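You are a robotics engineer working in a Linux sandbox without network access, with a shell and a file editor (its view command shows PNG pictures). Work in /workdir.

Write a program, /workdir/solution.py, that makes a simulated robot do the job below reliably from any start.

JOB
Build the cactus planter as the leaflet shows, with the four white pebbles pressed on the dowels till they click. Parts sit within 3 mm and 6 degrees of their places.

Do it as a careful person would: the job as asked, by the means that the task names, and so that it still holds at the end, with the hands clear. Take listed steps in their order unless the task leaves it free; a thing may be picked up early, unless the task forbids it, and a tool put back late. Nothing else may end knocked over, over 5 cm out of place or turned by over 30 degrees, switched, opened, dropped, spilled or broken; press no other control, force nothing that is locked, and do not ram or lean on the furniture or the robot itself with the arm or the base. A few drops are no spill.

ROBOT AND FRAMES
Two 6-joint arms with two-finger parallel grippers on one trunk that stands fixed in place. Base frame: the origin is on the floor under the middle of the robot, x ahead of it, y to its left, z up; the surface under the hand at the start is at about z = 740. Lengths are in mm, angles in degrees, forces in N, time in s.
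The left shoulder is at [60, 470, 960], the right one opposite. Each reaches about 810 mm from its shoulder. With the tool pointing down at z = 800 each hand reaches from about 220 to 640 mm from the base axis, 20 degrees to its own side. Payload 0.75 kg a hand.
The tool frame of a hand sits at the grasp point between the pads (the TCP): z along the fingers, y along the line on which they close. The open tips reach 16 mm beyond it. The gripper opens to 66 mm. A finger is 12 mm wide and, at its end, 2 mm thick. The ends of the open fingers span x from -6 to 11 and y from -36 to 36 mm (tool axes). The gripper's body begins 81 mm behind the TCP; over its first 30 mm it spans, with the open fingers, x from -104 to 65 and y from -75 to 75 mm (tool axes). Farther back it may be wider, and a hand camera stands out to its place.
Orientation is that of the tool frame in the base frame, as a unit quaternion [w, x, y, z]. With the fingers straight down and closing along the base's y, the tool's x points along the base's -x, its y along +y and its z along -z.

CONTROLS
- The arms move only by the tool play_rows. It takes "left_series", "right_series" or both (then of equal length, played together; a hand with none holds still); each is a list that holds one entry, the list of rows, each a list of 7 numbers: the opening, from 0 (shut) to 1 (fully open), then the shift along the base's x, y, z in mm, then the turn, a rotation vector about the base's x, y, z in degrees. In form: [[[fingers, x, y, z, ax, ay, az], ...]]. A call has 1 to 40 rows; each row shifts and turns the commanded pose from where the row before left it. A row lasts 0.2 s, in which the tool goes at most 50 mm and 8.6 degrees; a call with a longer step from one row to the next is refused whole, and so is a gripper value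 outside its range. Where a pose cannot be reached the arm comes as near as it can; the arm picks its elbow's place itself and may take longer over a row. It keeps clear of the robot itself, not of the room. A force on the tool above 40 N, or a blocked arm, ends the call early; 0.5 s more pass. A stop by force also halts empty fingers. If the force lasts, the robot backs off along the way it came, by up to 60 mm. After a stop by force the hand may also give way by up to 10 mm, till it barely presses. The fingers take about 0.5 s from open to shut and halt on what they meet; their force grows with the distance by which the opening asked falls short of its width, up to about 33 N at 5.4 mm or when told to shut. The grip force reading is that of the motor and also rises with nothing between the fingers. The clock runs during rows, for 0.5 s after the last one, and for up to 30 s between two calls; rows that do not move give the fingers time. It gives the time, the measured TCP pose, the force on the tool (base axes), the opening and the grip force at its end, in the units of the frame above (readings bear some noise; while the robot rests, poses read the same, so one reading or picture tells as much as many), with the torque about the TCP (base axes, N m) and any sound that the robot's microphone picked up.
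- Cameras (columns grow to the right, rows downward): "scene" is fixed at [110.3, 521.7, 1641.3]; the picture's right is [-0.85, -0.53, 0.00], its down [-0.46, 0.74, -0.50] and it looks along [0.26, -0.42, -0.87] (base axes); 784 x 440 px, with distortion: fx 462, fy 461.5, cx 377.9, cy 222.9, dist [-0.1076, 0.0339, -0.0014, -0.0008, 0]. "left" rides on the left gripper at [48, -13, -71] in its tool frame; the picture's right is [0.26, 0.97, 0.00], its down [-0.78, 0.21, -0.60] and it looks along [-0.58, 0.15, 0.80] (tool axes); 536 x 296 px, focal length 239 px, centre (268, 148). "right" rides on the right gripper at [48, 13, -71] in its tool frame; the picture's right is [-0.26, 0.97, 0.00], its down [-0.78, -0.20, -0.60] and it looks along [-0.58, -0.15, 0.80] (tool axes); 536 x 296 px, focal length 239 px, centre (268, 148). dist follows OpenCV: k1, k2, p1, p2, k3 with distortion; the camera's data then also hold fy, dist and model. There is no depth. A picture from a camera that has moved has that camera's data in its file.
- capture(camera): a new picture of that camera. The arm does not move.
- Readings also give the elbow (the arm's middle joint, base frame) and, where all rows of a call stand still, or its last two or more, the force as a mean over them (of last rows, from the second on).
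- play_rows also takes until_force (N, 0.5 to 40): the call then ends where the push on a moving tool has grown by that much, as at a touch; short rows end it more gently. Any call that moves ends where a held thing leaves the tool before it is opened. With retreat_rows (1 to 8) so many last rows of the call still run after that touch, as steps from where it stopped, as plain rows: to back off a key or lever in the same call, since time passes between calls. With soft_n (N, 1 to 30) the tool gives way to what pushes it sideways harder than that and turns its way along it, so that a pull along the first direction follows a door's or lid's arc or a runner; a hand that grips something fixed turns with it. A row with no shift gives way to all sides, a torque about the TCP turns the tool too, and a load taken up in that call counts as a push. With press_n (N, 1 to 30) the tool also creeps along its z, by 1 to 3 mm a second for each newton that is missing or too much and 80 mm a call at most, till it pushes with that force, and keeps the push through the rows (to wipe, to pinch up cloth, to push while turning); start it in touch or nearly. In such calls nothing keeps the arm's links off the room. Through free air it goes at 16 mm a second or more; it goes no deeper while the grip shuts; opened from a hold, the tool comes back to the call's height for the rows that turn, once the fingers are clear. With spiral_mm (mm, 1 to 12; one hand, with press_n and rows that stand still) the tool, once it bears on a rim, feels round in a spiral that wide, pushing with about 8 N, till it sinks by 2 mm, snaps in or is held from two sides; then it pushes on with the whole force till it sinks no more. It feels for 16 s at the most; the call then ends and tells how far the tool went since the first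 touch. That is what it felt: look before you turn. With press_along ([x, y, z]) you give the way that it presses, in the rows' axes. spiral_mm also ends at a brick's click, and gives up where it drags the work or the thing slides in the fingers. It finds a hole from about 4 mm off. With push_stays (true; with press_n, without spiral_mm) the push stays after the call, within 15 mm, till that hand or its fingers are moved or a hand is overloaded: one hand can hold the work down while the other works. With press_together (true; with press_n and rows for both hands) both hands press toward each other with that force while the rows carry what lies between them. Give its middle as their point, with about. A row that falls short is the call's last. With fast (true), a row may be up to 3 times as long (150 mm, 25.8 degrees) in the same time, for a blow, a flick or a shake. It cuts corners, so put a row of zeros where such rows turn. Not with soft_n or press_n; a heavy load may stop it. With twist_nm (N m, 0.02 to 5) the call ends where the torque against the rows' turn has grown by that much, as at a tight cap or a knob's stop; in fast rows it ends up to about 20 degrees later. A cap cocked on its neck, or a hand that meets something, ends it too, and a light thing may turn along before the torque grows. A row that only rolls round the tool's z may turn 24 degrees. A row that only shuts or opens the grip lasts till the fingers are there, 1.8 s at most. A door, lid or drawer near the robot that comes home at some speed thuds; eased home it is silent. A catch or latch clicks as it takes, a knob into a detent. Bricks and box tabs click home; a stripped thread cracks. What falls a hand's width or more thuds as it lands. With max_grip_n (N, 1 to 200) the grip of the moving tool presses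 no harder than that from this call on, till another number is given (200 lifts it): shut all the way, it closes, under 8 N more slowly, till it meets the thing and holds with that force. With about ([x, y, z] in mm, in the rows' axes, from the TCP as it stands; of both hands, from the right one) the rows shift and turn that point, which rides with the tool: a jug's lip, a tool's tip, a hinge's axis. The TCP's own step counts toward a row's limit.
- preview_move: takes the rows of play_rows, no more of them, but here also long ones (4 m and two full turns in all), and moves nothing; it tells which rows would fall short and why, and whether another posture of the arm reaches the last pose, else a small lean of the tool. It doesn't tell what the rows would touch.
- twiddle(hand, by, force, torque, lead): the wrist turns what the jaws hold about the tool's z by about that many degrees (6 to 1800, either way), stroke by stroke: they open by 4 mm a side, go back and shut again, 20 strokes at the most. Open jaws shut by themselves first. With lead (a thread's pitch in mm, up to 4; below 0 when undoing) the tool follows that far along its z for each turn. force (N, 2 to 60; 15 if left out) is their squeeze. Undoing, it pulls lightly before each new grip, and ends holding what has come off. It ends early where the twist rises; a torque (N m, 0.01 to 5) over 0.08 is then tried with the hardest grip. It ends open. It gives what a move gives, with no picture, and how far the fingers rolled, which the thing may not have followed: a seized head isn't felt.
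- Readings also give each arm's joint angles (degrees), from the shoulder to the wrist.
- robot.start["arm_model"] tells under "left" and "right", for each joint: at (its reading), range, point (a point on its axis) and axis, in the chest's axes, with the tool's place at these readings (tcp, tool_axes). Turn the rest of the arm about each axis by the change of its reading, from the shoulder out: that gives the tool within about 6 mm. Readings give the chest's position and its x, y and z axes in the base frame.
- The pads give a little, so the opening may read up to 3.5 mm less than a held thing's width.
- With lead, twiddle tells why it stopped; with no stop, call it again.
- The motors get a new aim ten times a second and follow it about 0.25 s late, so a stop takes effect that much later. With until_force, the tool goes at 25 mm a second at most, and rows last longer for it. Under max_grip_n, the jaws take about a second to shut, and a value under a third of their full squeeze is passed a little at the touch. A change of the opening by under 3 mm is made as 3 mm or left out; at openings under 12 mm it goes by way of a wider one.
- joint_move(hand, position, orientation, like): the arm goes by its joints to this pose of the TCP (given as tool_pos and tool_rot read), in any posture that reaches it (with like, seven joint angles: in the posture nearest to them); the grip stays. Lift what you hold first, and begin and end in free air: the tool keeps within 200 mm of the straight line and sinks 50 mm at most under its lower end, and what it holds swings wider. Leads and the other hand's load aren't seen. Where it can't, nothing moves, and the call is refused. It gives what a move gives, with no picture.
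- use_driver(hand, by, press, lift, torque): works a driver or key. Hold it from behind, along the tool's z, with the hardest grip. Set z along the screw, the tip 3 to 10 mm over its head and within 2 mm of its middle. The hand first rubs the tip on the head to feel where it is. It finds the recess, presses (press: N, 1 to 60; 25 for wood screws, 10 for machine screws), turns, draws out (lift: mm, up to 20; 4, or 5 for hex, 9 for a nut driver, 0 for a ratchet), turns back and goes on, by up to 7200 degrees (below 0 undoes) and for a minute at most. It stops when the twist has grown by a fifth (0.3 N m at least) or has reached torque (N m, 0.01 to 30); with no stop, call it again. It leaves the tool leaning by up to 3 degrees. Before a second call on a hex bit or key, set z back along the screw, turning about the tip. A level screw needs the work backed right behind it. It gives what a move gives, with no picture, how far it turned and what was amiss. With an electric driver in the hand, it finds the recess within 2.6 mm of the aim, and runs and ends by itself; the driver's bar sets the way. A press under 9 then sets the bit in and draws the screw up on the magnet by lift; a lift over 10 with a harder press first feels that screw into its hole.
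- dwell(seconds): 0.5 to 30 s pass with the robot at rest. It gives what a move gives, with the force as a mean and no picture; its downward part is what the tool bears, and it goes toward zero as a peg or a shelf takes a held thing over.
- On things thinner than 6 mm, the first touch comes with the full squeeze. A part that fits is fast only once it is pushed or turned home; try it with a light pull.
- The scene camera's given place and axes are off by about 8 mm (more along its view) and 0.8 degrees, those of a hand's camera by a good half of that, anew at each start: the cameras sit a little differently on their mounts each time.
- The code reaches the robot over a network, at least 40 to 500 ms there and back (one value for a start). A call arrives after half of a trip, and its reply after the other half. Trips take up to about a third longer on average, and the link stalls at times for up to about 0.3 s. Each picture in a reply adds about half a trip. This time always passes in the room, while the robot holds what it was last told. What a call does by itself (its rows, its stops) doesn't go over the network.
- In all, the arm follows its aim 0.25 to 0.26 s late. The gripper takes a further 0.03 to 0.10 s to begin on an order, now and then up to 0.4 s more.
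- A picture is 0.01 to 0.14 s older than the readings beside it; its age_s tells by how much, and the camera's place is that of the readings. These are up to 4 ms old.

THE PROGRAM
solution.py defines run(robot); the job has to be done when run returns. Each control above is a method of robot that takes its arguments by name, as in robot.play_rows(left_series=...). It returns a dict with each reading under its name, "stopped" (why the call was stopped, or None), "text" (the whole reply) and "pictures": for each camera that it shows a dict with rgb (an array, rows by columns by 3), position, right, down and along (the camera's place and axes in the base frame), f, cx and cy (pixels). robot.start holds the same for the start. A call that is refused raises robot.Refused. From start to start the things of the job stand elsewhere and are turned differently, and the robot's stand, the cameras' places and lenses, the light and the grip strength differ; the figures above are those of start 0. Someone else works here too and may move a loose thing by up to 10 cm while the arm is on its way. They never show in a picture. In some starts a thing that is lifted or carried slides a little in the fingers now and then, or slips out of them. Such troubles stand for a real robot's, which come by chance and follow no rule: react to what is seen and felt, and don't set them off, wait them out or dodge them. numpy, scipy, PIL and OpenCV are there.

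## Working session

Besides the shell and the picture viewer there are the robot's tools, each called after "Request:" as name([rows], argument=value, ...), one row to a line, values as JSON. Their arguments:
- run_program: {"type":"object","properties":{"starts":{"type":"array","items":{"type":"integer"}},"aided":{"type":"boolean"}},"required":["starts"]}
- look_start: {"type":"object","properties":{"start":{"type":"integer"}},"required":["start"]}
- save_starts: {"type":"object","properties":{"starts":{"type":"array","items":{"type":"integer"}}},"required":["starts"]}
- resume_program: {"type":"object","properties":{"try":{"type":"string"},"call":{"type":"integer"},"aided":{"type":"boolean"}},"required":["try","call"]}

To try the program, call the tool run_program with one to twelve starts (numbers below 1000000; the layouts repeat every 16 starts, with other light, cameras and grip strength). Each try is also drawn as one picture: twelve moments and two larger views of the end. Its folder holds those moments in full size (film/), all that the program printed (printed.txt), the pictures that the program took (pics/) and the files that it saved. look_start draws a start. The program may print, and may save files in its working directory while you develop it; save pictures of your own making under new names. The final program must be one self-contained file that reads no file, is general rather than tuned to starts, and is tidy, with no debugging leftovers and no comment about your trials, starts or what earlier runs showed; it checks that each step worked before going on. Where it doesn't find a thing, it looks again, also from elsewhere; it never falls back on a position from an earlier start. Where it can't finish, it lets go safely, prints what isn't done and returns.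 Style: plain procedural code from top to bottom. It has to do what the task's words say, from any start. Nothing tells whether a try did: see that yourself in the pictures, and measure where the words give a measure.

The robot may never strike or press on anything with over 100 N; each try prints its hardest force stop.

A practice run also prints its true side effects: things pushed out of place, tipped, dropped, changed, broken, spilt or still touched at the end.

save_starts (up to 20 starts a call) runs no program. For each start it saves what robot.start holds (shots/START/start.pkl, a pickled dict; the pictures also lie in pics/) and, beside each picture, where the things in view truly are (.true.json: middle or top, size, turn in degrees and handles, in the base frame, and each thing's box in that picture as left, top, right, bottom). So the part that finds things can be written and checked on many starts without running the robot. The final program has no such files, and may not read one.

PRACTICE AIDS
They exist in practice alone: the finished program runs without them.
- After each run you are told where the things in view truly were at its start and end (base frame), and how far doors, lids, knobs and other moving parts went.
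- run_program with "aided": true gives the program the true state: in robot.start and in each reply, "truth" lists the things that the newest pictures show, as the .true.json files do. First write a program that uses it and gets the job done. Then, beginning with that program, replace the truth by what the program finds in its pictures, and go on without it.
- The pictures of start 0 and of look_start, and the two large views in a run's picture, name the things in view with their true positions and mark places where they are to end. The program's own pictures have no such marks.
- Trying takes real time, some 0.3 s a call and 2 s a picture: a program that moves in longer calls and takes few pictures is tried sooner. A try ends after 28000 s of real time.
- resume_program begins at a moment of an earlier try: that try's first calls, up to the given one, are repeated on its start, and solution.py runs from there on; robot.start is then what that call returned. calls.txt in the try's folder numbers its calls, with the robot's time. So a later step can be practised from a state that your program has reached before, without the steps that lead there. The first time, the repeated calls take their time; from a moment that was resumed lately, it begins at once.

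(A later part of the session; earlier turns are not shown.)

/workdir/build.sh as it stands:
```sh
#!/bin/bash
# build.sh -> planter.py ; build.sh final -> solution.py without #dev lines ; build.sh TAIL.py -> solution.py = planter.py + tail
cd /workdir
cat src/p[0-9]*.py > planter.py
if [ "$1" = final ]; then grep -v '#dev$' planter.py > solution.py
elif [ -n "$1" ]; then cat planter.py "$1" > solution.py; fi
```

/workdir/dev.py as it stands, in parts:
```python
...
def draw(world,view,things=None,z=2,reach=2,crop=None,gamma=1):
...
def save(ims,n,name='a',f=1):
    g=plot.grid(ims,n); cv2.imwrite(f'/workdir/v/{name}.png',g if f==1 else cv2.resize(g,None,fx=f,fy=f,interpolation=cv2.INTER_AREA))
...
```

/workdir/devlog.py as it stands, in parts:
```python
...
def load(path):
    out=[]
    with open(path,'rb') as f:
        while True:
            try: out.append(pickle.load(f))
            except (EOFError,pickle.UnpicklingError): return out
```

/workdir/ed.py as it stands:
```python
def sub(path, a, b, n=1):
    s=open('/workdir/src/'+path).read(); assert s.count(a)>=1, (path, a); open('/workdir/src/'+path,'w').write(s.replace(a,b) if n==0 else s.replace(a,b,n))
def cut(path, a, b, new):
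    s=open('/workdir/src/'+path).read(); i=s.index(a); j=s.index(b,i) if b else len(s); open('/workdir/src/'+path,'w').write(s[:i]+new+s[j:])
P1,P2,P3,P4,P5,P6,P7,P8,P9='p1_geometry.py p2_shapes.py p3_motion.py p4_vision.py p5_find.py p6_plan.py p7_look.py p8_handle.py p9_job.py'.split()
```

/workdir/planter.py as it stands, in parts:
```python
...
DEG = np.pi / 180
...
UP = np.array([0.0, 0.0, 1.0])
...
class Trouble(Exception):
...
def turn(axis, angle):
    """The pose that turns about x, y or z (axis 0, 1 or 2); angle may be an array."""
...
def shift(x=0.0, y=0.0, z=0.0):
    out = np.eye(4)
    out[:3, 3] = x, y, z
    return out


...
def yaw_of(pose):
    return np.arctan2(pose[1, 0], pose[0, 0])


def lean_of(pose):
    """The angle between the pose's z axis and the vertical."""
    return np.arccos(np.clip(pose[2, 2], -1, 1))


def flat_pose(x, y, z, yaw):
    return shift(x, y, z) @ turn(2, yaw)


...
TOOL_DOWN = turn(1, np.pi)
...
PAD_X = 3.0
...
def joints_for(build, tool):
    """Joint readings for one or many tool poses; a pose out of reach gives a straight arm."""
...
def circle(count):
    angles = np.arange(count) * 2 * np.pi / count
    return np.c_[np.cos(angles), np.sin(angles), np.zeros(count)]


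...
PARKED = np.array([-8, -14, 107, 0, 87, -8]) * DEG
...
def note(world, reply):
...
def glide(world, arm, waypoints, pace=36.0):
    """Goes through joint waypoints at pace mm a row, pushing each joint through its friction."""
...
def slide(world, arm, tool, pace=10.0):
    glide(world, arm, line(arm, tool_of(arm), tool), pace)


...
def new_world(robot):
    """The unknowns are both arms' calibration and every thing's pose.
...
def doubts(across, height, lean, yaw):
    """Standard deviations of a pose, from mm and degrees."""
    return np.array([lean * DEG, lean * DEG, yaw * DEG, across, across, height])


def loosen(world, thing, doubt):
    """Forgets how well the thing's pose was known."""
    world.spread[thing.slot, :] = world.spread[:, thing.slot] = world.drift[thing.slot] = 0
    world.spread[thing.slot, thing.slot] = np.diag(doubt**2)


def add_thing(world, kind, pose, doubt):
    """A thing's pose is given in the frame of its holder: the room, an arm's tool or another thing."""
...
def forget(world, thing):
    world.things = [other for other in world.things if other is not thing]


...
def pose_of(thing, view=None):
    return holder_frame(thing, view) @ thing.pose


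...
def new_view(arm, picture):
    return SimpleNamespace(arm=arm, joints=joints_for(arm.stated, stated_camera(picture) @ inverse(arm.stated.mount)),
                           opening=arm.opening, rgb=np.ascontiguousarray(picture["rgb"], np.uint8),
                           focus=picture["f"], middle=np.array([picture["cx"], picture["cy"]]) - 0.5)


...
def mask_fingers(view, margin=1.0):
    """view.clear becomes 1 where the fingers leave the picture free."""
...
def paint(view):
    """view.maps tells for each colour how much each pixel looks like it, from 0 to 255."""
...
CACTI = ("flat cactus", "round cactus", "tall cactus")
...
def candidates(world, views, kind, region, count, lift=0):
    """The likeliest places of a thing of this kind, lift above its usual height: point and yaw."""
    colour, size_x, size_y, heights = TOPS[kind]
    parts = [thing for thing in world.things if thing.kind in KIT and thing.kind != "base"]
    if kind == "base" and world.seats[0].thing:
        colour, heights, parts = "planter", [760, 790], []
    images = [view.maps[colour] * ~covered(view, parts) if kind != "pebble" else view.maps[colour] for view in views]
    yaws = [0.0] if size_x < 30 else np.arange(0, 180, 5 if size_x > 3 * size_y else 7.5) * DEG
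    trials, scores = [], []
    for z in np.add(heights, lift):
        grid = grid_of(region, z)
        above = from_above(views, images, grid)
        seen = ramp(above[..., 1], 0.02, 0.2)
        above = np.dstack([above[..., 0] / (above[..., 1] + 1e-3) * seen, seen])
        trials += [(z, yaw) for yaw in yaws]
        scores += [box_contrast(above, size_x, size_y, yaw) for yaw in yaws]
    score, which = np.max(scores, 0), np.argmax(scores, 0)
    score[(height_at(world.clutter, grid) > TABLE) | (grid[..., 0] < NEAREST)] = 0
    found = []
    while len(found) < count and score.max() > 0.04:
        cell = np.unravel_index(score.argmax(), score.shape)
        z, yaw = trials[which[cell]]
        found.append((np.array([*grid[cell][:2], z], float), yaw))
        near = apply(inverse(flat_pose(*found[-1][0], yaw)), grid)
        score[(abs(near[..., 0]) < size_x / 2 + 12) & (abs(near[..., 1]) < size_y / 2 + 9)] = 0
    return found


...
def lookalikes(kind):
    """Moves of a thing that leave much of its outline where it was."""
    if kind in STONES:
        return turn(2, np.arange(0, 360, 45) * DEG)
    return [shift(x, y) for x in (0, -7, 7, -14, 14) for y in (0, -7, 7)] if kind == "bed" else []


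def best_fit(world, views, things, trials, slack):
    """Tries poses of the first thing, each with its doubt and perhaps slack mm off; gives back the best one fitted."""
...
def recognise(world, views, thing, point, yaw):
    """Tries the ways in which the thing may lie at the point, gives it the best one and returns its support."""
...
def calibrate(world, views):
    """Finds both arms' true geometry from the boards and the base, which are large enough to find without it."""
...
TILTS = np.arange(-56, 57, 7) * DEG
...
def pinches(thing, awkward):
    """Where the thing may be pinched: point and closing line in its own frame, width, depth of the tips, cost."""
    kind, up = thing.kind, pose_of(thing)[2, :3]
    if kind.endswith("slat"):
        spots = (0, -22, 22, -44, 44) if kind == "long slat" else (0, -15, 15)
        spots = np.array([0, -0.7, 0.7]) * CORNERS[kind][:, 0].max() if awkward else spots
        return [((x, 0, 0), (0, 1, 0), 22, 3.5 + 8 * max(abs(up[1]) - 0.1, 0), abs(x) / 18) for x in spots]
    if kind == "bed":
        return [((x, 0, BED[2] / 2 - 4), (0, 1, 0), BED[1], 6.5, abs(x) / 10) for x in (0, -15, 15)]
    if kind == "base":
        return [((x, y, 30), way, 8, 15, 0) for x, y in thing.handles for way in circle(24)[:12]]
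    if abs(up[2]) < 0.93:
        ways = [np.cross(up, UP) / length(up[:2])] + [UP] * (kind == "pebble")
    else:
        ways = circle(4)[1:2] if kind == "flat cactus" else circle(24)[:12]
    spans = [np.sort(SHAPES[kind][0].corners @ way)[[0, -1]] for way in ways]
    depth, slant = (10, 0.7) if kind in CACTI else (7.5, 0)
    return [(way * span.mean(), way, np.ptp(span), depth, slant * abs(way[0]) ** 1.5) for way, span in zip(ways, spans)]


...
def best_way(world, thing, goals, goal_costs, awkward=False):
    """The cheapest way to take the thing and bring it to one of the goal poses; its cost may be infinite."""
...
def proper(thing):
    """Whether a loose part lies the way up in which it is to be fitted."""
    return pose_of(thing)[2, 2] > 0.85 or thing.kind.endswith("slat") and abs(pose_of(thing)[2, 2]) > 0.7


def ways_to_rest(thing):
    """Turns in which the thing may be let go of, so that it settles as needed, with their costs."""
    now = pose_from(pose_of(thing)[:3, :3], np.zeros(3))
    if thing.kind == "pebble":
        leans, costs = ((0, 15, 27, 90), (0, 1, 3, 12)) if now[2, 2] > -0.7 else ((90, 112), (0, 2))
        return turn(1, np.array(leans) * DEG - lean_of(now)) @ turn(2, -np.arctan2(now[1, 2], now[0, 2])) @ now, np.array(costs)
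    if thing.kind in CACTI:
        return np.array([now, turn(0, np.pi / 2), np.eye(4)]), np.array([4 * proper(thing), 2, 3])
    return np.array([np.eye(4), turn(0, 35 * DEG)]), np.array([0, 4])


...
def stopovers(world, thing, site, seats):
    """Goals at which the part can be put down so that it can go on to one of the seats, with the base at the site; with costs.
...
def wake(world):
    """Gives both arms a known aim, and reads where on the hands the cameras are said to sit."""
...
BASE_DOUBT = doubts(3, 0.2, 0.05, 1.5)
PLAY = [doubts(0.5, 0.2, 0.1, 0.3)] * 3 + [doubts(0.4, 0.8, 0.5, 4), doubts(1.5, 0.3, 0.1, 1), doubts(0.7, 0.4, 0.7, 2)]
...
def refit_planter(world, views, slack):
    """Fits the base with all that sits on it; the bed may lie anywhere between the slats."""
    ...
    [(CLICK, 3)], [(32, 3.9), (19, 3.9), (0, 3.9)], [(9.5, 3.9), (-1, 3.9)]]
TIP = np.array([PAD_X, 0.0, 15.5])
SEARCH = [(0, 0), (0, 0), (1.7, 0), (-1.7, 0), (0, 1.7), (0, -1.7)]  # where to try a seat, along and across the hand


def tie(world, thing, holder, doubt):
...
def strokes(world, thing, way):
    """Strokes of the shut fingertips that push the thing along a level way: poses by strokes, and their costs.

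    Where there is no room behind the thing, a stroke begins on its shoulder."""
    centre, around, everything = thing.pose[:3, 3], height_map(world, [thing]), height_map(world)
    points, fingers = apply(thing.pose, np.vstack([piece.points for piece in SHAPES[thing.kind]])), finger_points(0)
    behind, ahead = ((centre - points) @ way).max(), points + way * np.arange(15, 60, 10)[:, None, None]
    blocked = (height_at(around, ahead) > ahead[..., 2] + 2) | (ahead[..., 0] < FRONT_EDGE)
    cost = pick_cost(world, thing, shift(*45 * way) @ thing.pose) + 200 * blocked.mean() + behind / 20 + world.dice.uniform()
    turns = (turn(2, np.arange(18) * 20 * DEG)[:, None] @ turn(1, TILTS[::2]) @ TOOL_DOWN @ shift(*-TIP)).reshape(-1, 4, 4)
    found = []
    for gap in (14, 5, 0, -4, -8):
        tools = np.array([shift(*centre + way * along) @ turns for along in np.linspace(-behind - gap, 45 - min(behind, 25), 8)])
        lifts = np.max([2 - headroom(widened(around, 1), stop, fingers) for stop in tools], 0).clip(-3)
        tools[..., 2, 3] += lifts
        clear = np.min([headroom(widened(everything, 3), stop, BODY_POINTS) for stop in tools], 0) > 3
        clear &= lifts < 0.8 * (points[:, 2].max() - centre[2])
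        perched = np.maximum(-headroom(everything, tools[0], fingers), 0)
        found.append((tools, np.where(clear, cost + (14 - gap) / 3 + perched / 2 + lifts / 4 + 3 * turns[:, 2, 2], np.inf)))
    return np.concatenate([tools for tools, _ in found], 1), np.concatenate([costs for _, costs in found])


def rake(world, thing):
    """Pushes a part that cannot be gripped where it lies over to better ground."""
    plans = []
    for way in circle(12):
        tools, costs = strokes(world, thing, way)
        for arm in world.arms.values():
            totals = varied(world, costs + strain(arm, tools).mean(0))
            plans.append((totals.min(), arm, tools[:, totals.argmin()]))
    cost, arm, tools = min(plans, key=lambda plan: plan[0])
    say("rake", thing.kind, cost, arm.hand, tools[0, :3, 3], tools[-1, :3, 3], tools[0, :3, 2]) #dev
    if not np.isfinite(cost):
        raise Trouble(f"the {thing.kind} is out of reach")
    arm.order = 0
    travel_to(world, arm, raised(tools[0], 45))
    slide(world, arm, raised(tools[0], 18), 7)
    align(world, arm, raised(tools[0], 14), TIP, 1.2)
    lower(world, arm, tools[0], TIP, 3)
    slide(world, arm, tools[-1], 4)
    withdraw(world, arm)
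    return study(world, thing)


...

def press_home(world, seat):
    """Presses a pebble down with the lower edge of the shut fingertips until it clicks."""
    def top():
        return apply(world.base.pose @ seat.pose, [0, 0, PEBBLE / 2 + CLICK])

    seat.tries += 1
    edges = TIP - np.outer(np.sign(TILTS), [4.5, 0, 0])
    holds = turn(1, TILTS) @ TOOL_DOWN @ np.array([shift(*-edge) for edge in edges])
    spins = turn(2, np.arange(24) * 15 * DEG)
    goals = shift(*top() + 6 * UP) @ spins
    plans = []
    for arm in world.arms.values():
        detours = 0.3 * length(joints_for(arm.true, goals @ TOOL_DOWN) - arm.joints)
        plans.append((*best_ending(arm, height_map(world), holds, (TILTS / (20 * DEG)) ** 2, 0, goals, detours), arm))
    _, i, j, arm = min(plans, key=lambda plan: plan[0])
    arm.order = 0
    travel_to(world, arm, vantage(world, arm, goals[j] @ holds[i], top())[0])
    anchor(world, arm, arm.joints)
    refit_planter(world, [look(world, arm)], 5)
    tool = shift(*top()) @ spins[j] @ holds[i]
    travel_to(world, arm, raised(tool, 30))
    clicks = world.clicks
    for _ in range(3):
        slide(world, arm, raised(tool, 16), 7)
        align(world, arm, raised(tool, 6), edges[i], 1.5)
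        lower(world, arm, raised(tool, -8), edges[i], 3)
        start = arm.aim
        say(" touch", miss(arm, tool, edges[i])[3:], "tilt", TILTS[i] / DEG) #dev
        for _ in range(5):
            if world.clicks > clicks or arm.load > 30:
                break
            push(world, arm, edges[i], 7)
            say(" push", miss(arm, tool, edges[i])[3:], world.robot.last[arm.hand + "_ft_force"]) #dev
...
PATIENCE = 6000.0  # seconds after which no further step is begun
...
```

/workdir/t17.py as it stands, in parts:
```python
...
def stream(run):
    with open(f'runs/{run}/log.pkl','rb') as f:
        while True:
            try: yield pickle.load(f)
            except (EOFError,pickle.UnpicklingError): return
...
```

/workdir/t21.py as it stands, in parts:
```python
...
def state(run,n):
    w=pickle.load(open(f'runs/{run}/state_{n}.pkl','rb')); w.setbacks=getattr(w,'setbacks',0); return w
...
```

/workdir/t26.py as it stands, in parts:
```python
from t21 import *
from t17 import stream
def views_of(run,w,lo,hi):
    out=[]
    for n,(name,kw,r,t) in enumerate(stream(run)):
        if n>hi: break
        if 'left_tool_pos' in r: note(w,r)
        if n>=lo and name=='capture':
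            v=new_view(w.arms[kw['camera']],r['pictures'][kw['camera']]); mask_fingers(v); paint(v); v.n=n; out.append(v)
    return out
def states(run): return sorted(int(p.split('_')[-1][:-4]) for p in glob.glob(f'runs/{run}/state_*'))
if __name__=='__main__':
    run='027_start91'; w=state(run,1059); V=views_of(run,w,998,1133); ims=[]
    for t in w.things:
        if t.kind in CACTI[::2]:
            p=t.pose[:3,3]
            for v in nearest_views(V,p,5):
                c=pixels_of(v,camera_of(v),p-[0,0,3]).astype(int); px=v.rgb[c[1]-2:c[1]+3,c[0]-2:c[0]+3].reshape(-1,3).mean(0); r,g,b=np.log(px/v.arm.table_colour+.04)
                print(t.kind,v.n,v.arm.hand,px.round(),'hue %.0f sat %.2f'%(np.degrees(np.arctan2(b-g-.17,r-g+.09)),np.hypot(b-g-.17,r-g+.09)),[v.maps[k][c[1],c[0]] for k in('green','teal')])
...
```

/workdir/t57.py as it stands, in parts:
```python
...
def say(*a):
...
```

```bash
cd /workdir && cat > e55.py <<'E'
from ed import *
sub(P6,'''3.5 + 8 * max(abs(up[1]) - 0.1, 0), abs(x) / 18) for x in spots]''','''3.5 + 8 * max(abs(up[1]) - 0.1, 0), np.inf if on_edge(thing) else abs(x) / 18)
                for x in spots]''')
sub(P6,'''def ways_to_rest(thing):''','''def on_edge(thing):
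    return thing.kind.endswith("slat") and not proper(thing)


def ways_to_rest(thing):''')
sub(P8,'''    Where there is no room behind the thing, a stroke begins on its shoulder."""''','''    Where there is no room behind the thing, a stroke begins on its shoulder; a slat on edge is tipped over by its top."""''')
sub(P8,'''    found = []
    for gap in (14, 5, 0, -4, -8):
        tools = np.array([shift(*centre + way * along) @ turns for along in np.linspace(-behind - gap, 45 - min(behind, 25), 8)])
''','''    gaps, end, found = (14, 5, 0, -4, -8), 45 - min(behind, 25), []
    if on_edge(thing):
        centre, gaps, end = centre + 9 * UP, [-behind], 28
    for gap in gaps:
        tools = np.array([shift(*centre + way * along) @ turns for along in np.linspace(-behind - gap, end, 8)])
''')
sub(P8,'''    for way in circle(12):
        tools, costs = strokes''','''    for way in circle(4)[1::2] @ turn(2, -yaw_of(thing.pose))[:3, :3] if on_edge(thing) else circle(12):
        tools, costs = strokes''')
sub(P8,'''    slide(world, arm, tools[-1], 4)
''','''    glide(world, arm, joints_for(arm.true, tools), 4)
''')
E
python e55.py && ./build.sh && cat > off.py <<'E'
"""views of a run of the final program, from its pictures"""
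import os; os.environ['OPENBLAS_NUM_THREADS']='1'
import json,glob,time,sys,pickle
import planter as P
from planter import *
np.set_printoptions(precision=2,suppress=True,linewidth=200)
P.say=lambda *a:0
def blank():
    real=P.note; P.note=lambda *a:0
    w=new_world(SimpleNamespace(start=0,n=0)); P.note=real
    for a in w.arms.values(): a.joints=PARKED.copy()
    return w
def pics(run,w,lo,hi,opening=66):
    out=[]
    for p in sorted(glob.glob(f'runs/{run}/pics/*_[lr]*.png'),key=lambda p:int(p.split('/')[-1].split('_')[0])):
        n,hand=p.split('/')[-1][:-4].split('_')
        if lo<=int(n)<=hi:
            d=json.load(open(p[:-4]+'.json')); d['rgb']=cv2.imread(p)[...,::-1]; v=new_view(w.arms[hand],d); v.opening=opening; v.n=int(n); out.append(v)
    return out
def painted(V):
    for v in V: mask_fingers(v); paint(v)
    return V
E
cat > t58.py <<'E'
from off import *
run='032_start173'; w=blank(); calibrate(w,pics(run,w,14,84)); print([(t.kind,t.pose[:3,3]) for t in w.things])
for lo,hi in [(355,413),(431,488),(508,565),(590,647),(669,725),(746,803),(907,963),(1067,1123),(1221,1276),(1412,1467)]:
    V=painted(pics(run,w,lo,hi)); P.say=lambda *a:print('   ',*[np.round(x,2) if not isinstance(x,str) else x for x in a]) if 'fits' in a[0] else 0
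    discover_region=(250,500,440,640)
    (point,yaw),=candidates(w,V,'long slat',discover_region,1); t=add_thing(w,'long slat',shift(*point),doubts(6,4,12,20))
    s=recognise(w,V,t,point,yaw); print(lo,len(V),'share %.2f'%s,t.pose[:3,3],'lean %.0f'%(lean_of(t.pose)/DEG),'yaw %.0f'%(yaw_of(t.pose)/DEG))
    forget(w,t)
w.things.append(t); w.base.pose=flat_pose(410,24,748.5,71*DEG)
print(best_way(w,t,*stopovers(w,t,w.base.pose,w.seats[4:5])).cost)
class Stop(Exception): pass
def tt(*a): raise Stop
P.travel_to=tt; P.say=lambda *a:print(*[np.round(x,2) if not isinstance(x,str) else x for x in a])
try: rake(w,t)
except Stop: pass
E
time python t58.py
```

```text
[('slat board', array([408.47, 321.81, 743.97])), ('cactus board', array([ 412.79, -224.52,  744.  ])), ('base', array([501.37,  14.01, 748.53]))]
       fits [0.59 0.91] [332.76 868.79]
355 28 share 0.91 [358.67 484.08 750.08] lean 91 yaw 174
       fits [0.49 0.94] [134.15 791.36]
431 28 share 0.94 [358.75 483.22 751.03] lean 92 yaw 174
       fits [0.65 0.97] [343.65 767.75]
508 28 share 0.97 [359.1  488.04 750.22] lean 91 yaw 170
       fits [0.47 0.88] [130.73 810.99]
590 28 share 0.88 [359.38 492.1  750.24] lean 88 yaw 169
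       fits [0.51 0.95] [179.15 892.54]
669 28 share 0.95 [359.71 495.05 750.45] lean 90 yaw 171
       fits [0.68 0.96] [360.03 715.33]
746 28 share 0.96 [361.28 499.28 750.17] lean 89 yaw 166
       fits [0.51 0.87] [197.75 803.02]
907 28 share 0.87 [363.5  508.47 749.98] lean 90 yaw 158
       fits [0.63 0.94] [296.37 690.65]
1067 28 share 0.94 [367.74 517.62 750.16] lean 89 yaw 142
       fits [0.66 0.94] [382.7  764.36]
1221 28 share 0.94 [372.91 524.35 749.99] lean 90 yaw 150
       fits [0.55 0.94] [200.91 722.37]
1412 28 share 0.94 [376.98 533.52 750.46] lean 91 yaw 141
inf
rake long slat 53.78 left [378.7  523.75 768.74] [396.16 545.64 768.74] [-0.08  0.46 -0.88]
real	0m21.171s
user	0m20.376s
sys	0m0.235s
```

```bash
cd /workdir && cat > e56.py <<'E'
from ed import *
sub(P8,'''TIP = np.array([PAD_X, 0.0, 15.5])
''','''TIP = np.array([PAD_X, 0.0, 15.5])
TIP_EDGES = TIP - np.outer(np.sign(TILTS), [4.5, 0, 0])  # the lowest part of the shut fingertips at each tilt
POKES = turn(1, TILTS) @ TOOL_DOWN @ np.array([shift(*-edge) for edge in TIP_EDGES])  # tool poses that put it at the origin
''')
sub(P8,'''(turn(2, np.arange(18) * 20 * DEG)[:, None] @ turn(1, TILTS[::2]) @ TOOL_DOWN @ shift(*-TIP)).reshape(-1, 4, 4)''','''(turn(2, np.arange(18) * 20 * DEG)[:, None] @ POKES[::2]).reshape(-1, 4, 4)''')
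sub(P8,'''centre + 9 * UP, [-behind], 28''','''centre + 10 * UP, [-behind - 1], 28''')
sub(P8,'''    edges = TIP - np.outer(np.sign(TILTS), [4.5, 0, 0])
    holds = turn(1, TILTS) @ TOOL_DOWN @ np.array([shift(*-edge) for edge in edges])
''','')
s=open(P8).read(); a=s.index('def press_home'); s=s[:a]+s[a:].replace('holds','POKES').replace('edges[i]','TIP_EDGES[i]'); open(P8,'w').write(s)
E
python e56.py && cat > tail_173.py <<'E'


def run(robot, run=run):
    import sys, traceback, glob, json; sys.path.insert(0, '/workdir'); import devlog
    np.set_printoptions(precision=2, suppress=True, linewidth=200)
    robot = devlog.Log(robot, globals()); w = new_world(robot); wake(w); V = []
    for n in range(14, 85):
        for p in glob.glob(f'/workdir/runs/032_start173/pics/{n:03d}_*.png'):
            d = json.load(open(p[:-4] + '.json')); d['rgb'] = cv2.imread(p)[..., ::-1]; V.append(new_view(w.arms[p[:-4].split('_')[-1]], d)); V[-1].opening = 66
    calibrate(w, V); w.surveys = w.setbacks = 1; w.base.pose = flat_pose(410, 24, 748.5, -109 * DEG); loosen(w, w.base, BASE_DOUBT)
    for s in w.seats[:4]:
        s.thing = add_thing(w, s.kind, s.pose.copy(), PLAY[0]); s.thing.holder = w.base; s.done = True
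    globals().update(new_world=lambda r: w, wake=lambda w: 0, PATIENCE=900, open_seats=lambda world, f=open_seats: [s for s in f(world) if s.stage < 3])
    try: run(robot)
    except Exception:
        say(traceback.format_exc()); print(traceback.format_exc()[-400:])
E
./build.sh tail_173.py && python t58.py | tail -2 && python t57.py | tail -22 | cut -c1-120
```

```text
Traceback (most recent call last):
  File "/workdir/e56.py", line 12, in <module>
    s=open(P8).read(); a=s.index('def press_home'); s=s[:a]+s[a:].replace('holds','POKES').replace('edges[i]','TIP_EDGES[i]'); open(P8,'w').write(s)
      ~~~~^^^^
FileNotFoundError: [Errno 2] No such file or directory: 'p8_handle.py'
cat: tail_173.py: No such file or directory
```

```bash
cd /workdir && python - <<'E'
P8='src/p8_handle.py'
s=open(P8).read(); a=s.index('def press_home'); s=s[:a]+s[a:].replace('holds','POKES').replace('edges[i]','TIP_EDGES[i]'); open(P8,'w').write(s)
E
cat > tail_173.py <<'E'


def run(robot, run=run):
    import sys, traceback, glob, json; sys.path.insert(0, '/workdir'); import devlog
    np.set_printoptions(precision=2, suppress=True, linewidth=200)
    robot = devlog.Log(robot, globals()); w = new_world(robot); wake(w); V = []
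    for n in range(14, 85):
        for p in glob.glob(f'/workdir/runs/032_start173/pics/{n:03d}_*.png'):
            d = json.load(open(p[:-4] + '.json')); d['rgb'] = cv2.imread(p)[..., ::-1]; V.append(new_view(w.arms[p[:-4].split('_')[-1]], d)); V[-1].opening = 66
    calibrate(w, V); w.surveys = w.setbacks = 1; w.base.pose = flat_pose(410, 24, 748.5, -109 * DEG); loosen(w, w.base, BASE_DOUBT)
    for s in w.seats[:4]:
        s.thing = add_thing(w, s.kind, s.pose.copy(), PLAY[0]); s.thing.holder = w.base; s.done = True
    globals().update(new_world=lambda r: w, wake=lambda w: 0, PATIENCE=900, open_seats=lambda world, f=open_seats: [s for s in f(world) if s.stage < 3])
    try: run(robot)
    except Exception:
        say(traceback.format_exc()); print(traceback.format_exc()[-400:])
E
diff src_032/p8_handle.py src/p8_handle.py; ./build.sh tail_173.py && (python t58.py | tail -2 & python t57.py | tail -22 | cut -c1-120; wait)
```

```text
13a14,15
> TIP_EDGES = TIP - np.outer(np.sign(TILTS), [4.5, 0, 0])  # the lowest part of the shut fingertips at each tilt
> POKES = turn(1, TILTS) @ TOOL_DOWN @ np.array([shift(*-edge) for edge in TIP_EDGES])  # tool poses that put it at the origin
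223c225
<     Where there is no room behind the thing, a stroke begins on its shoulder."""
---
>     Where there is no room behind the thing, a stroke begins on its shoulder; a slat on edge is tipped over by its top."""
229,232c231,236
<     turns = (turn(2, np.arange(18) * 20 * DEG)[:, None] @ turn(1, TILTS[::2]) @ TOOL_DOWN @ shift(*-TIP)).reshape(-1, 4, 4)
<     found = []
<     for gap in (14, 5, 0, -4, -8):
<         tools = np.array([shift(*centre + way * along) @ turns for along in np.linspace(-behind - gap, 45 - min(behind, 25), 8)])
---
>     turns = (turn(2, np.arange(18) * 20 * DEG)[:, None] @ POKES[::2]).reshape(-1, 4, 4)
>     gaps, end, found = (14, 5, 0, -4, -8), 45 - min(behind, 25), []
>     if on_edge(thing):
>         centre, gaps, end = centre + 10 * UP, [-behind - 1], 28
>     for gap in gaps:
>         tools = np.array([shift(*centre + way * along) @ turns for along in np.linspace(-behind - gap, end, 8)])
245c249
<     for way in circle(12):
---
>     for way in circle(4)[1::2] @ turn(2, -yaw_of(thing.pose))[:3, :3] if on_edge(thing) else circle(12):
259c263
<     slide(world, arm, tools[-1], 4)
---
>     glide(world, arm, joints_for(arm.true, tools), 4)
401,402d404
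<     edges = TIP - np.outer(np.sign(TILTS), [4.5, 0, 0])
<     holds = turn(1, TILTS) @ TOOL_DOWN @ np.array([shift(*-edge) for edge in edges])
408c410
<         plans.append((*best_ending(arm, height_map(world), holds, (TILTS / (20 * DEG)) ** 2, 0, goals, detours), arm))
---
>         plans.append((*best_ending(arm, height_map(world), POKES, (TILTS / (20 * DEG)) ** 2, 0, goals, detours), arm))
411c413
<     travel_to(world, arm, vantage(world, arm, goals[j] @ holds[i], top())[0])
---
>     travel_to(world, arm, vantage(world, arm, goals[j] @ POKES[i], top())[0])
414c416
<     tool = shift(*top()) @ spins[j] @ holds[i]
---
>     tool = shift(*top()) @ spins[j] @ POKES[i]
419,420c421,422
<         align(world, arm, raised(tool, 6), edges[i], 1.5)
<         lower(world, arm, raised(tool, -8), edges[i], 3)
---
>         align(world, arm, raised(tool, 6), TIP_EDGES[i], 1.5)
>         lower(world, arm, raised(tool, -8), TIP_EDGES[i], 3)
422c424
<         say(" touch", miss(arm, tool, edges[i])[3:], "tilt", TILTS[i] / DEG) #dev
---
>         say(" touch", miss(arm, tool, TIP_EDGES[i])[3:], "tilt", TILTS[i] / DEG) #dev
426,427c428,429
<             push(world, arm, edges[i], 7)
<             say(" push", miss(arm, tool, edges[i])[3:], world.robot.last[arm.hand + "_ft_force"]) #dev
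---
>             push(world, arm, TIP_EDGES[i], 7)
>             say(" push", miss(arm, tool, TIP_EDGES[i])[3:], world.robot.last[arm.hand + "_ft_force"]) #dev
inf
rake long slat 52.57 left [378.63 528.44 771.85] [395.47 549.55 771.85] [-0.08  0.46 -0.88]
   rake 70.1 left from [61. 12. 30.] to [14. -4. 30.] z [-0.21  0.13 -0.97]
   3.9s
59 0 grasp inf 4.3s
   rake 9.3 left from [62. -1. 27.] to [25.  6. 27.] z [-0.24 -0.03 -0.97]
   4.3s
59 14 grasp inf 4.3s
   rake inf left from [81.  9. 56.] to [23. 21. 56.] z [-0.81  0.17 -0.56]
   4.3s
-59 -14 grasp inf 4.1s
   rake inf left from [-37. -19.  53.] to [-95.  -7.  53.] z [-0.81  0.17 -0.56]
   3.8s
40 14 grasp inf 4.0s
   rake 144.1 left from [31. 17. 31.] to [59. -8. 30.] z [-0.24  0.05 -0.97]
   3.7s
20 0 grasp 39.9 3.9s
10 14 grasp inf 3.8s
   rake 76.8 left from [14. 16. 30.] to [-21.   4.  30.] z [-0.46  0.1  -0.88]
   3.6s
10 14 grasp 3.3 3.8s
30 0 grasp 7.6 4.0s
30 -14 grasp 15.7 3.9s
30 5 grasp 43.1 2.3s
```

```bash
cd /workdir && cat > e57.py <<'E'
from ed import *
sub(P8,'''    turns = (turn(2, np.arange(18) * 20 * DEG)[:, None] @ POKES[::2]).reshape(-1, 4, 4)
    gaps, end, found = (14, 5, 0, -4, -8), 45 - min(behind, 25), []
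    if on_edge(thing):
        centre, gaps, end = centre + 10 * UP, [-behind - 1], 28
''','''    holds, gaps, end = turn(1, TILTS) @ TOOL_DOWN @ shift(*-TIP), (14, 5, 0, -4, -8), 45 - min(behind, 25)
    if on_edge(thing):
        holds, gaps, end, centre = POKES, [-behind - 1], 28, centre + 10 * UP
    turns, found = (turn(2, np.arange(18) * 20 * DEG)[:, None] @ holds[::2]).reshape(-1, 4, 4), []
''')
E
python e57.py && ./build.sh tail_173.py && python t58.py | tail -1
```

```text
rake long slat 52.57 left [378.63 528.44 771.85] [395.47 549.55 771.85] [-0.08  0.46 -0.88]
```

```bash
cd /workdir && sed -n 1,30p t21.py; grep -n "def stream" -A10 t17.py; sed -n 1,50p lump5.py
```

```text
from dev import *
import planter; planter.say=lambda *a:0
def state(run,n):
    w=pickle.load(open(f'runs/{run}/state_{n}.pkl','rb')); w.setbacks=getattr(w,'setbacks',0); return w
if __name__=='__main__':
  B=stated_build('right')
  print([int(min(trunk_gap(tool_at(B,q+d*np.eye(6)[0]*DEG)) for d in(-6,6))) for q in SURVEY], trunk_gap(tool_at(B,PARKED)))
  for run,n in (('026_start79',192),('026_start74',293),('026_start75',325)):
    w=state(run,n)
    t0=time.process_time()
    t,s=next_pair(w,[s for s in w.seats if s.stage==1 and not s.thing]); t1=time.process_time()
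    for k in range(3):
        d=best_way(w,t,*goals_at(t.kind,[w.base.pose@s.pose])); print(run,t.pose[:3,3].round(),'direct %.1f'%d.cost)
        if d.cost<20: break
        way=best_way(w,t,*stopovers(w,t,w.base.pose,[s])); print('  relay %.1f'%way.cost,way.arm.hand,way.point,'span %.0f'%way.span,'tilt %.0f'%(np.arcsin(-way.tool[2,0])/DEG),'q',(joints_for(way.arm.true,way.tool)/DEG).round(),way.goal[:3,3].round(),'cpu %.1f %.1f'%(t1-t0,time.process_time()-t1))
        t.pose=way.goal
3:def stream(run):
4-    with open(f'runs/{run}/log.pkl','rb') as f:
5-        while True:
6-            try: yield pickle.load(f)
7-            except (EOFError,pickle.UnpicklingError): return
8-def track(run):
9-    B={h:stated_build(h) for h in HANDS}; aim={}
10-    for n,(name,kw,r,t) in enumerate(stream(run)):
11-        if name=='joint_move':
12-            aim[kw['hand']]=pose_from(Rotation.from_quat(np.roll(kw['orientation'],-1)).as_matrix(),kw['position'])
13-        if name=='play_rows':
from lump4 import *
N=24; A=np.arange(N)*2*np.pi/N
Z=np.array([-10,-8.5,-6,-2,2,6,8.5,10]); R0=np.array([8.6,9.9,11.1,11.8,11.8,11.2,10.1,9])/11.8
def verts(x):
    r=x[:8]; h=x[8:]; f=1+h[0]*np.cos(3*A)+h[1]*np.sin(3*A)+h[2]*np.sin(2*A)
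    return np.dstack([r[:,None]*f*np.cos(A)*12.3,r[:,None]*f*np.sin(A)*(11.3+h[3]),Z[:,None]+0*A]).reshape(-1,3)
x0=np.r_[R0,0,0,0,0]; x=x0.copy(); sd=np.r_[np.full(8,.1),.05,.05,.03,1]; items=[]
for o in D:
    v=mk(o); w=new_world(SimpleNamespace(start=START)); w.arms={'a':v.arm}; w.spread[:40,:40]=np.eye(40)*1e-12; t=o['truth']
    items.append((w,v,add_thing(w,'pebble',flat_pose(*t['centre'],t['yaw']*DEG),doubts(2,2,.1,.1)),o))
for it in range(4):
    SHAPES['pebble']=[solid(verts(x),'white')]; E=[]
    for w,v,th,o in items:
        loosen(w,th,doubts(3,1,.1,.1)); adjust(w,[v],[th],[12,8,6,3.9,3] if it==0 else [3.9,3,2],False)
        seen,o['share']=support(w,[v],[th])
        if o['share']<.4 or seen<60: continue
        e=find_edges(w,v,[th],2.5); m=e.trust>.3
        E.append((v,camera_of(v),th.pose.copy(),e.normals[m],((e.pixels+e.normals*e.off[:,None])*e.normals).sum(1)[m],e.scale[m],np.sqrt(e.trust*np.minimum(e.span/3,1))[m],o))
    def res(P,item,dp):
        v,cam,pose,n,d,sc,wt,o=item; return ((pixels_of(v,cam,apply(shift(*dp[:3])@pose,P))@n.T).max(0)-d)/sc+dp[3]
    for gn in range(2):
        P0=verts(x); Ps=[verts(x+np.eye(len(x))[i]*sd[i]*.05) for i in range(len(x))]; M=np.diag(sd**-2.); b=(x-x0)/sd**2; allr=[]
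        for item in E:
            wt=item[6]; z=np.zeros(4); r=res(P0,item,z); allr.append(r)
            J=np.column_stack([(res(P,item,z)-r)/(s*.05) for P,s in zip(Ps,sd)]+[(res(P0,item,np.eye(4)[i]*.05)-r)/.05 for i in range(4)])
            W2=wt**2/(1+(r/.6)**2)**2/.5**2/3
            m,s=solve_out(J.T@(J*W2[:,None]),J.T@(W2*r),np.array([1.,1.,.5,.1])); M+=m; b+=s
        x=x-np.linalg.solve(M,b)
    print(len(E),'mad %.3f'%np.median(abs(np.concatenate(allr))),'share',np.percentile([o['share'] for o in D],[10,50,90]),x[:8],x[8:]*100,np.ptp(verts(x),axis=0))
```

Request:
resume_program(try="032_start173", call=305, aided=true)

```text
start 173: the program ran to its end; ended at 956 s after 228 calls; force stops 0; side effects: none; picture: runs/033_start173/film.png
truly, at the start (base frame, mm): planter base middle [501.0, 12.0, 774.0], turned 96.0 degrees; long slat middle [364.0, 226.0, 754.0], turned 180.0 degrees; long slat middle [412.0, 268.0, 754.0], turned 2.0 degrees; long slat middle [408.0, 372.0, 754.0], turned 2.0 degrees; long slat middle [357.0, 457.0, 753.0], turned -13.0 degrees; short slat middle [312.0, 141.0, 746.0], turned 2.0 degrees; short slat middle [579.0, 239.0, 746.0], turned -109.0 degrees; gravel bed middle [405.0, -270.0, 774.0], turned 81.0 degrees; round pebble cactus middle [571.0, -140.0, 765.0], turned 129.0 degrees; tall pebble cactus middle [347.0, -387.0, 775.0], turned 51.0 degrees; flat pebble cactus middle [279.0, -314.0, 771.0], turned -136.0 degrees; pebble finial middle [364.0, 80.0, 750.0], turned -23.0 degrees; pebble finial middle [268.0, -436.0, 750.0], turned -75.0 degrees; pebble finial middle [264.0, -211.0, 750.0], turned -94.0 degrees; pebble finial middle [608.0, -74.0, 750.0], turned 5.0 degrees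; cactus board middle [410.0, -225.0, 753.0], turned -90.0 degrees
truly, at the end (base frame, mm): planter base middle [410.0, 23.0, 774.0], turned 71.0 degrees; long slat middle [446.0, 10.0, 764.0], turned -109.0 degrees; long slat middle [375.0, 35.0, 764.0], turned -109.0 degrees; long slat middle [375.0, 35.0, 790.0], turned 71.0 degrees; long slat middle [447.0, 10.0, 790.0], turned 71.0 degrees; short slat middle [384.0, -56.0, 777.0], turned -19.0 degrees; short slat middle [438.0, 101.0, 777.0], turned 161.0 degrees; gravel bed middle [405.0, -270.0, 774.0], turned 81.0 degrees; round pebble cactus middle [571.0, -140.0, 765.0], turned 129.0 degrees; tall pebble cactus middle [347.0, -387.0, 775.0], turned 51.0 degrees; pebble finial middle [332.0, 82.0, 750.0], turned -156.0 degrees; pebble finial middle [264.0, -211.0, 750.0], turned -94.0 degrees; pebble finial middle [608.0, -74.0, 750.0], turned 5.0 degrees; cactus board middle [410.0, -225.0, 753.0], turned -90.0 degrees; slat board middle [410.0, 320.0, 744.0], turned -88.0 degrees; leaflet middle [757.0, 80.0, 873.0], turned -89.0 degrees
Not done: a pebble is not in its place.
Not done: a pebble is not in its place.
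Not done: a pebble is not in its place.
Not done: a pebble is not in its place.
Not done: a bed is not in its place.
Not done: a round cactus is not in its place.
Not done: a tall cactus is not in its place.
Not done: a flat cactus is not in its place.
```

```bash
cd /workdir && grep -n "rake\|TROUBLE\|recognise\|take \|depth\|survey" runs/033_start173/dev.txt | cut -c1-170; grep -A14 "^rake" runs/033_start173/dev.txt | cut -c1-150 | head -40
```

```text
12:  recognise bed 0.82 [ 407.03 -269.64  773.83] 0.18
14:  recognise long slat 0.99 [406.67 373.79 753.95] 0.7
16:  recognise long slat 0.97 [359.22 483.44 750.73] 89.77
18:  recognise flat cactus 0.89 [ 282.23 -313.92  776.93] 0.51
20:  recognise round cactus 0.93 [ 572.6  -137.15  770.38] 0.35
22:  recognise tall cactus 0.9 [ 349.68 -388.19  783.42] 0.05
24:  recognise pebble 0.77 [331.5   82.82 749.69] 0.01
26:  recognise pebble 0.81 [ 272.18 -436.51  749.96] 0.02
28:  recognise pebble 0.74 [609.43 -71.57 749.67] 0.0
30:  recognise pebble 0.75 [ 265.7  -211.64  749.68] 0.01
32:  recognise pebble 0.48 [ 673.58 -117.86  751.16] 88.15
34:  recognise pebble 0.3 [663.71 244.02 751.53] 105.95
36:  recognise pebble 0.23 [656.8  219.27 749.98] 0.0
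38:  recognise pebble 0.23 [658.72 -80.95 749.93] 0.0
40:  recognise pebble 0.43 [722.12 -37.1  749.93] 0.01
42:  recognise pebble 0.26 [ 691.55 -122.56  749.99] 0.0
44:  recognise pebble 0.38 [721.29 -18.24 751.97] 91.72
46:  recognise pebble 0.55 [ 383.58 -328.57  759.42] 82.73
48:  recognise pebble 0.46 [719.35 -90.07 749.97] 0.0
50:  recognise pebble 0.8 [ 272.69 -436.4   749.93] 0.01
51:survey 67 emptied [] missing []
54:rake long slat 104.05 left [361.04 483.12 773.  ] [363.9  509.97 773.  ] [-0.19  0.16 -0.97]
65:  recognise long slat 0.37 [356.11 492.54 743.83] 81.46
67:  recognise long slat 0.74 [361.41 496.59 746.51] 0.68
69:  recognise long slat 0.08 [466.44 463.3  751.03] 96.12
71:  recognise long slat 0.13 [311.64 518.04 746.47] 2.97
73:  recognise long slat 0.09 [474.77 493.57 750.62] 43.14
75:  recognise long slat 0.09 [251.63 512.43 752.91] 28.54
77:  recognise long slat 0.2 [363.33 512.35 747.76] 17.42
79:  recognise long slat 0.16 [243.64 487.66 752.6 ] 52.15
81:  recognise long slat 0.14 [365.04 456.18 746.29] 29.82
83:  recognise long slat 0.7 [335.57 499.14 745.63] 7.15
85:  recognise long slat 0.12 [432.07 460.53 750.18] 5.22
87:  recognise long slat 0.15 [326.05 489.01 753.38] 85.65
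89:  recognise long slat 0.12 [445.03 427.63 758.01] 104.27
91:  recognise long slat 0.07 [337.94 443.09 750.38] 5.55
93:  recognise long slat 0.05 [396.45 551.43 748.99] 30.68
95:  recognise long slat 0.92 [361.15 496.51 746.05] 0.09
96:take long slat left cost 0.9
120: depth 17 [-3.67  2.19] deeper 0 joints [ 43.  53.  54.  23.  64. 106.]
127: depth -1 [1.86 2.46] deeper 0 joints [ 43.  54.  54.  23.  63. 105.]
132:take long slat left cost 0.28
154: depth 17 [-0.25 -0.78] deeper 0 joints [ 52.  43.  71.   7.  62. 120.]
160: depth -1 [1.88 0.82] deeper 0 joints [ 52.  45.  71.   7.  61. 120.]
170:  recognise bed 0.73 [ 407.28 -269.77  773.72] 0.26
172:  recognise bed 0.37 [736.29 -65.96 765.9 ] 0.06
174:  recognise bed 0.41 [718.63   0.02 765.91] 0.11
176:  recognise bed 0.31 [696.49 211.93 765.92] 0.03
178:  recognise bed 0.38 [727.61  67.17 766.01] 0.08
180:  recognise bed 0.75 [ 407.09 -269.75  773.76] 0.1
182:  recognise bed 0.35 [700.18  -3.76 766.01] 0.17
184:  recognise bed 0.41 [714.37 -70.95 765.99] 0.14
186:  recognise flat cactus 0.92 [ 282.18 -313.56  776.86] 0.01
188:  recognise round cactus 0.9 [ 572.55 -137.36  770.39] 0.56
190:  recognise tall cactus 0.88 [ 349.53 -388.06  783.44] 0.45
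192:  recognise pebble 0.81 [ 272.09 -436.31  749.82] 0.02
194:  recognise pebble 0.72 [331.76  82.03 749.79] 0.02
196:  recognise pebble 0.76 [609.54 -72.2  749.93] 0.03
198:  recognise pebble 0.73 [ 265.73 -211.64  749.71] 0.01
200:  recognise pebble 0.32 [660.94 234.16 751.85] 118.11
202:  recognise pebble 0.49 [ 674.81 -118.35  750.98] 88.2
204:  recognise pebble 0.26 [655.42 216.09 751.79] 92.76
206:  recognise pebble 0.25 [543.2  590.61 749.96] 0.0
208:  recognise pebble 0.48 [726.62 -84.02 751.79] 74.11
210:  recognise pebble 0.41 [730.11 -61.08 749.97] 0.0
212:  recognise pebble 0.39 [723.54 -41.96 751.67] 88.93
214:  recognise pebble 0.81 [ 272.12 -436.32  749.85] 0.0
216:  recognise pebble 0.4 [732.83 -20.22 750.03] 0.0
218:  recognise pebble 0.44 [537.71 603.5  752.42] 89.01
219:survey 223 emptied [] missing []
rake long slat 104.05 left [361.04 483.12 773.  ] [363.9  509.97 773.  ] [-0.19  0.16 -0.97]
  align [ 0.16  0.15 -0.09] [-0.3  -0.92 -3.77]
  align [ 0.34  0.33 -0.1 ] [-1.04 -0.59 -1.03]
  align [ 0.26  0.11 -0.1 ] [-0.79 -0.51 -0.68]
  lower [ 0.37  0.07 -0.12] [ -0.58  -0.29 -11.59] lag 0
  lower [ 0.29 -0.52 -0.01] [ 1.26 -0.22 -8.3 ] lag 0
  lower [ 0.5  -0.6  -0.04] [ 0.27  0.13 -5.11] lag 0
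  lower [ 0.39 -0.56 -0.03] [-0.14 -0.02 -3.91] lag 1.21
  lower [ 0.39 -0.56 -0.03] [-0.24 -0.12 -3.62] lag 3.76
  lower [ 0.32 -0.41 -0.01] [-0.47 -0.26 -3.4 ] lag 6.44
   fits [0.08 0.37] [-598.1   -56.43]
  recognise long slat 0.37 [356.11 492.54 743.83] 81.46
   fits [0.74 0.74] [570.62 573.5 ]
  recognise long slat 0.74 [361.41 496.59 746.51] 0.68
   fits [0.08 0.08] [-307.64 -297.39]
```

```bash
cd /workdir && cat > e58.py <<'E'
from ed import *
sub(P8,'''    glide(world, arm, joints_for(arm.true, tools), 4)
''','''    glide(world, arm, joints_for(arm.true, tools), 4)
    thing.pose = shift(*0.6 * (tools[-1] - tools[0])[:3, 3]) @ thing.pose
''')
E
python e58.py && ./build.sh && cat > t59.py <<'E'
from t26 import *
import re,devlog
out=[]
for run in sorted(p.split('/')[-1] for p in glob.glob('runs/03[01]_*')+glob.glob('runs/029_*')):
    if not os.path.exists(f'runs/{run}/dev.txt'): continue
    txt=open(f'runs/{run}/dev.txt').read(); checks=[(int(n),k) for n,k in re.findall(r'CHECKED (\d+) (\w+ cactus)',txt)]
    if not checks: continue
    S=states(run); R=[]
    lo=min(n for n,_ in checks)-12
    for n,(name,kw,r,t) in enumerate(stream(run)):
        R.append((name,kw,r) if n>=lo else None)
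    for n,k in checks:
        s=max(x for x in S if x<n); w=state(run,s); V=[]; T={}
        for m in range(s,n+1):
            if R[m] is None: continue
            name,kw,r=R[m]
            if 'left_tool_pos' in r: note(w,r)
            if name=='capture' and m>s:
                V.append(new_view(w.arms[kw['camera']],r['pictures'][kw['camera']]))
                for t in r.get('truth',[]): T[devlog.KIND.get(t['name'],t['name'])]=t
        if len(V)==3 and k in T and 'base' in T: out.append((run,n,k,w,V,T))
pickle.dump(out,open('v/checks.pkl','wb')); print(len(out),[sum(o[2]==k for o in out) for k in CACTI])
E
time python t59.py; ls -la v/checks.pkl
```

```text
127 [36, 50, 41]
-rw-r--r-- 1 agent agent 253308893 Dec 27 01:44 v/checks.pkl
real	0m6.944s
user	0m1.568s
sys	0m1.720s
```

```bash
cd /workdir && cat > t60.py <<'E'
from t26 import *
import planter as P
D=pickle.load(open('v/checks.pkl','rb')); out=[]
for run,n,k,w,V,T in D:
    for v in V: mask_fingers(v); paint(v)
    seat=[s for s in w.seats if s.kind==k][0]; th=seat.thing
    refit_planter(w,V,6)
    th.pose=best_fit(w,V,[th],[(th.pose@m,doubts(1,.5,.3,15)) for m in lookalikes(k)],2).pose
    true=(T[k]['yaw']-T['base']['yaw']); e=(true-yaw_of(th.pose)/DEG+90)%180-90
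    full=(T[k]['yaw']-yaw_of(pose_of(th))/DEG+180)%360-180
    for v in V: v.maps={c:m for c,m in v.maps.items() if c in('lime','green','teal','pink','yellow','wood')}
    out.append((run,n,k,w,V,T,e,full))
for k in CACTI:
    e=np.array([o[6] for o in out if o[2]==k]); f=np.array([o[7] for o in out if o[2]==k]); print(k,'mean %.1f sd %.1f'%(e.mean(),e.std()),np.percentile(abs(e),[50,80,95,100]),'flipped',(abs(f)>90).mean())
pickle.dump(out,open('v/checks2.pkl','wb'))
ims=[]
for k in CACTI[1:]:
    for o in sorted([o for o in out if o[2]==k],key=lambda o:-abs(o[6]))[:4]:
        th=[s for s in o[3].seats if s.kind==k][0].thing; print(o[0],o[1],k,'%.1f %.1f'%(o[6],o[7]))
        ims+=[draw(o[3],v,[th],2,crop=(pose_of(th)[:3,3],130)) for v in o[4]]
save(ims,6)
E
time python t60.py
```

```text
flat cactus mean 0.7 sd 1.5 [0.71 1.44 4.08 5.68] flipped 0.0
round cactus mean -0.2 sd 3.8 [ 2.43  3.94  6.57 12.41] flipped 0.0
tall cactus mean -0.8 sd 4.1 [ 2.18  5.1   7.56 13.47] flipped 0.0
030_start137 848 round cactus -12.4 -13.1
029_start109 944 round cactus -9.7 -9.6
029_start99 1006 round cactus -6.9 -6.9
029_start112 892 round cactus 6.2 5.7
029_start112 861 tall cactus 13.5 13.0
029_start108 817 tall cactus -8.6 -8.5
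029_start99 953 tall cactus -7.6 -7.6
029_start99 977 tall cactus -7.5 -7.5
real	2m16.066s
user	2m14.379s
sys	0m1.592s
```

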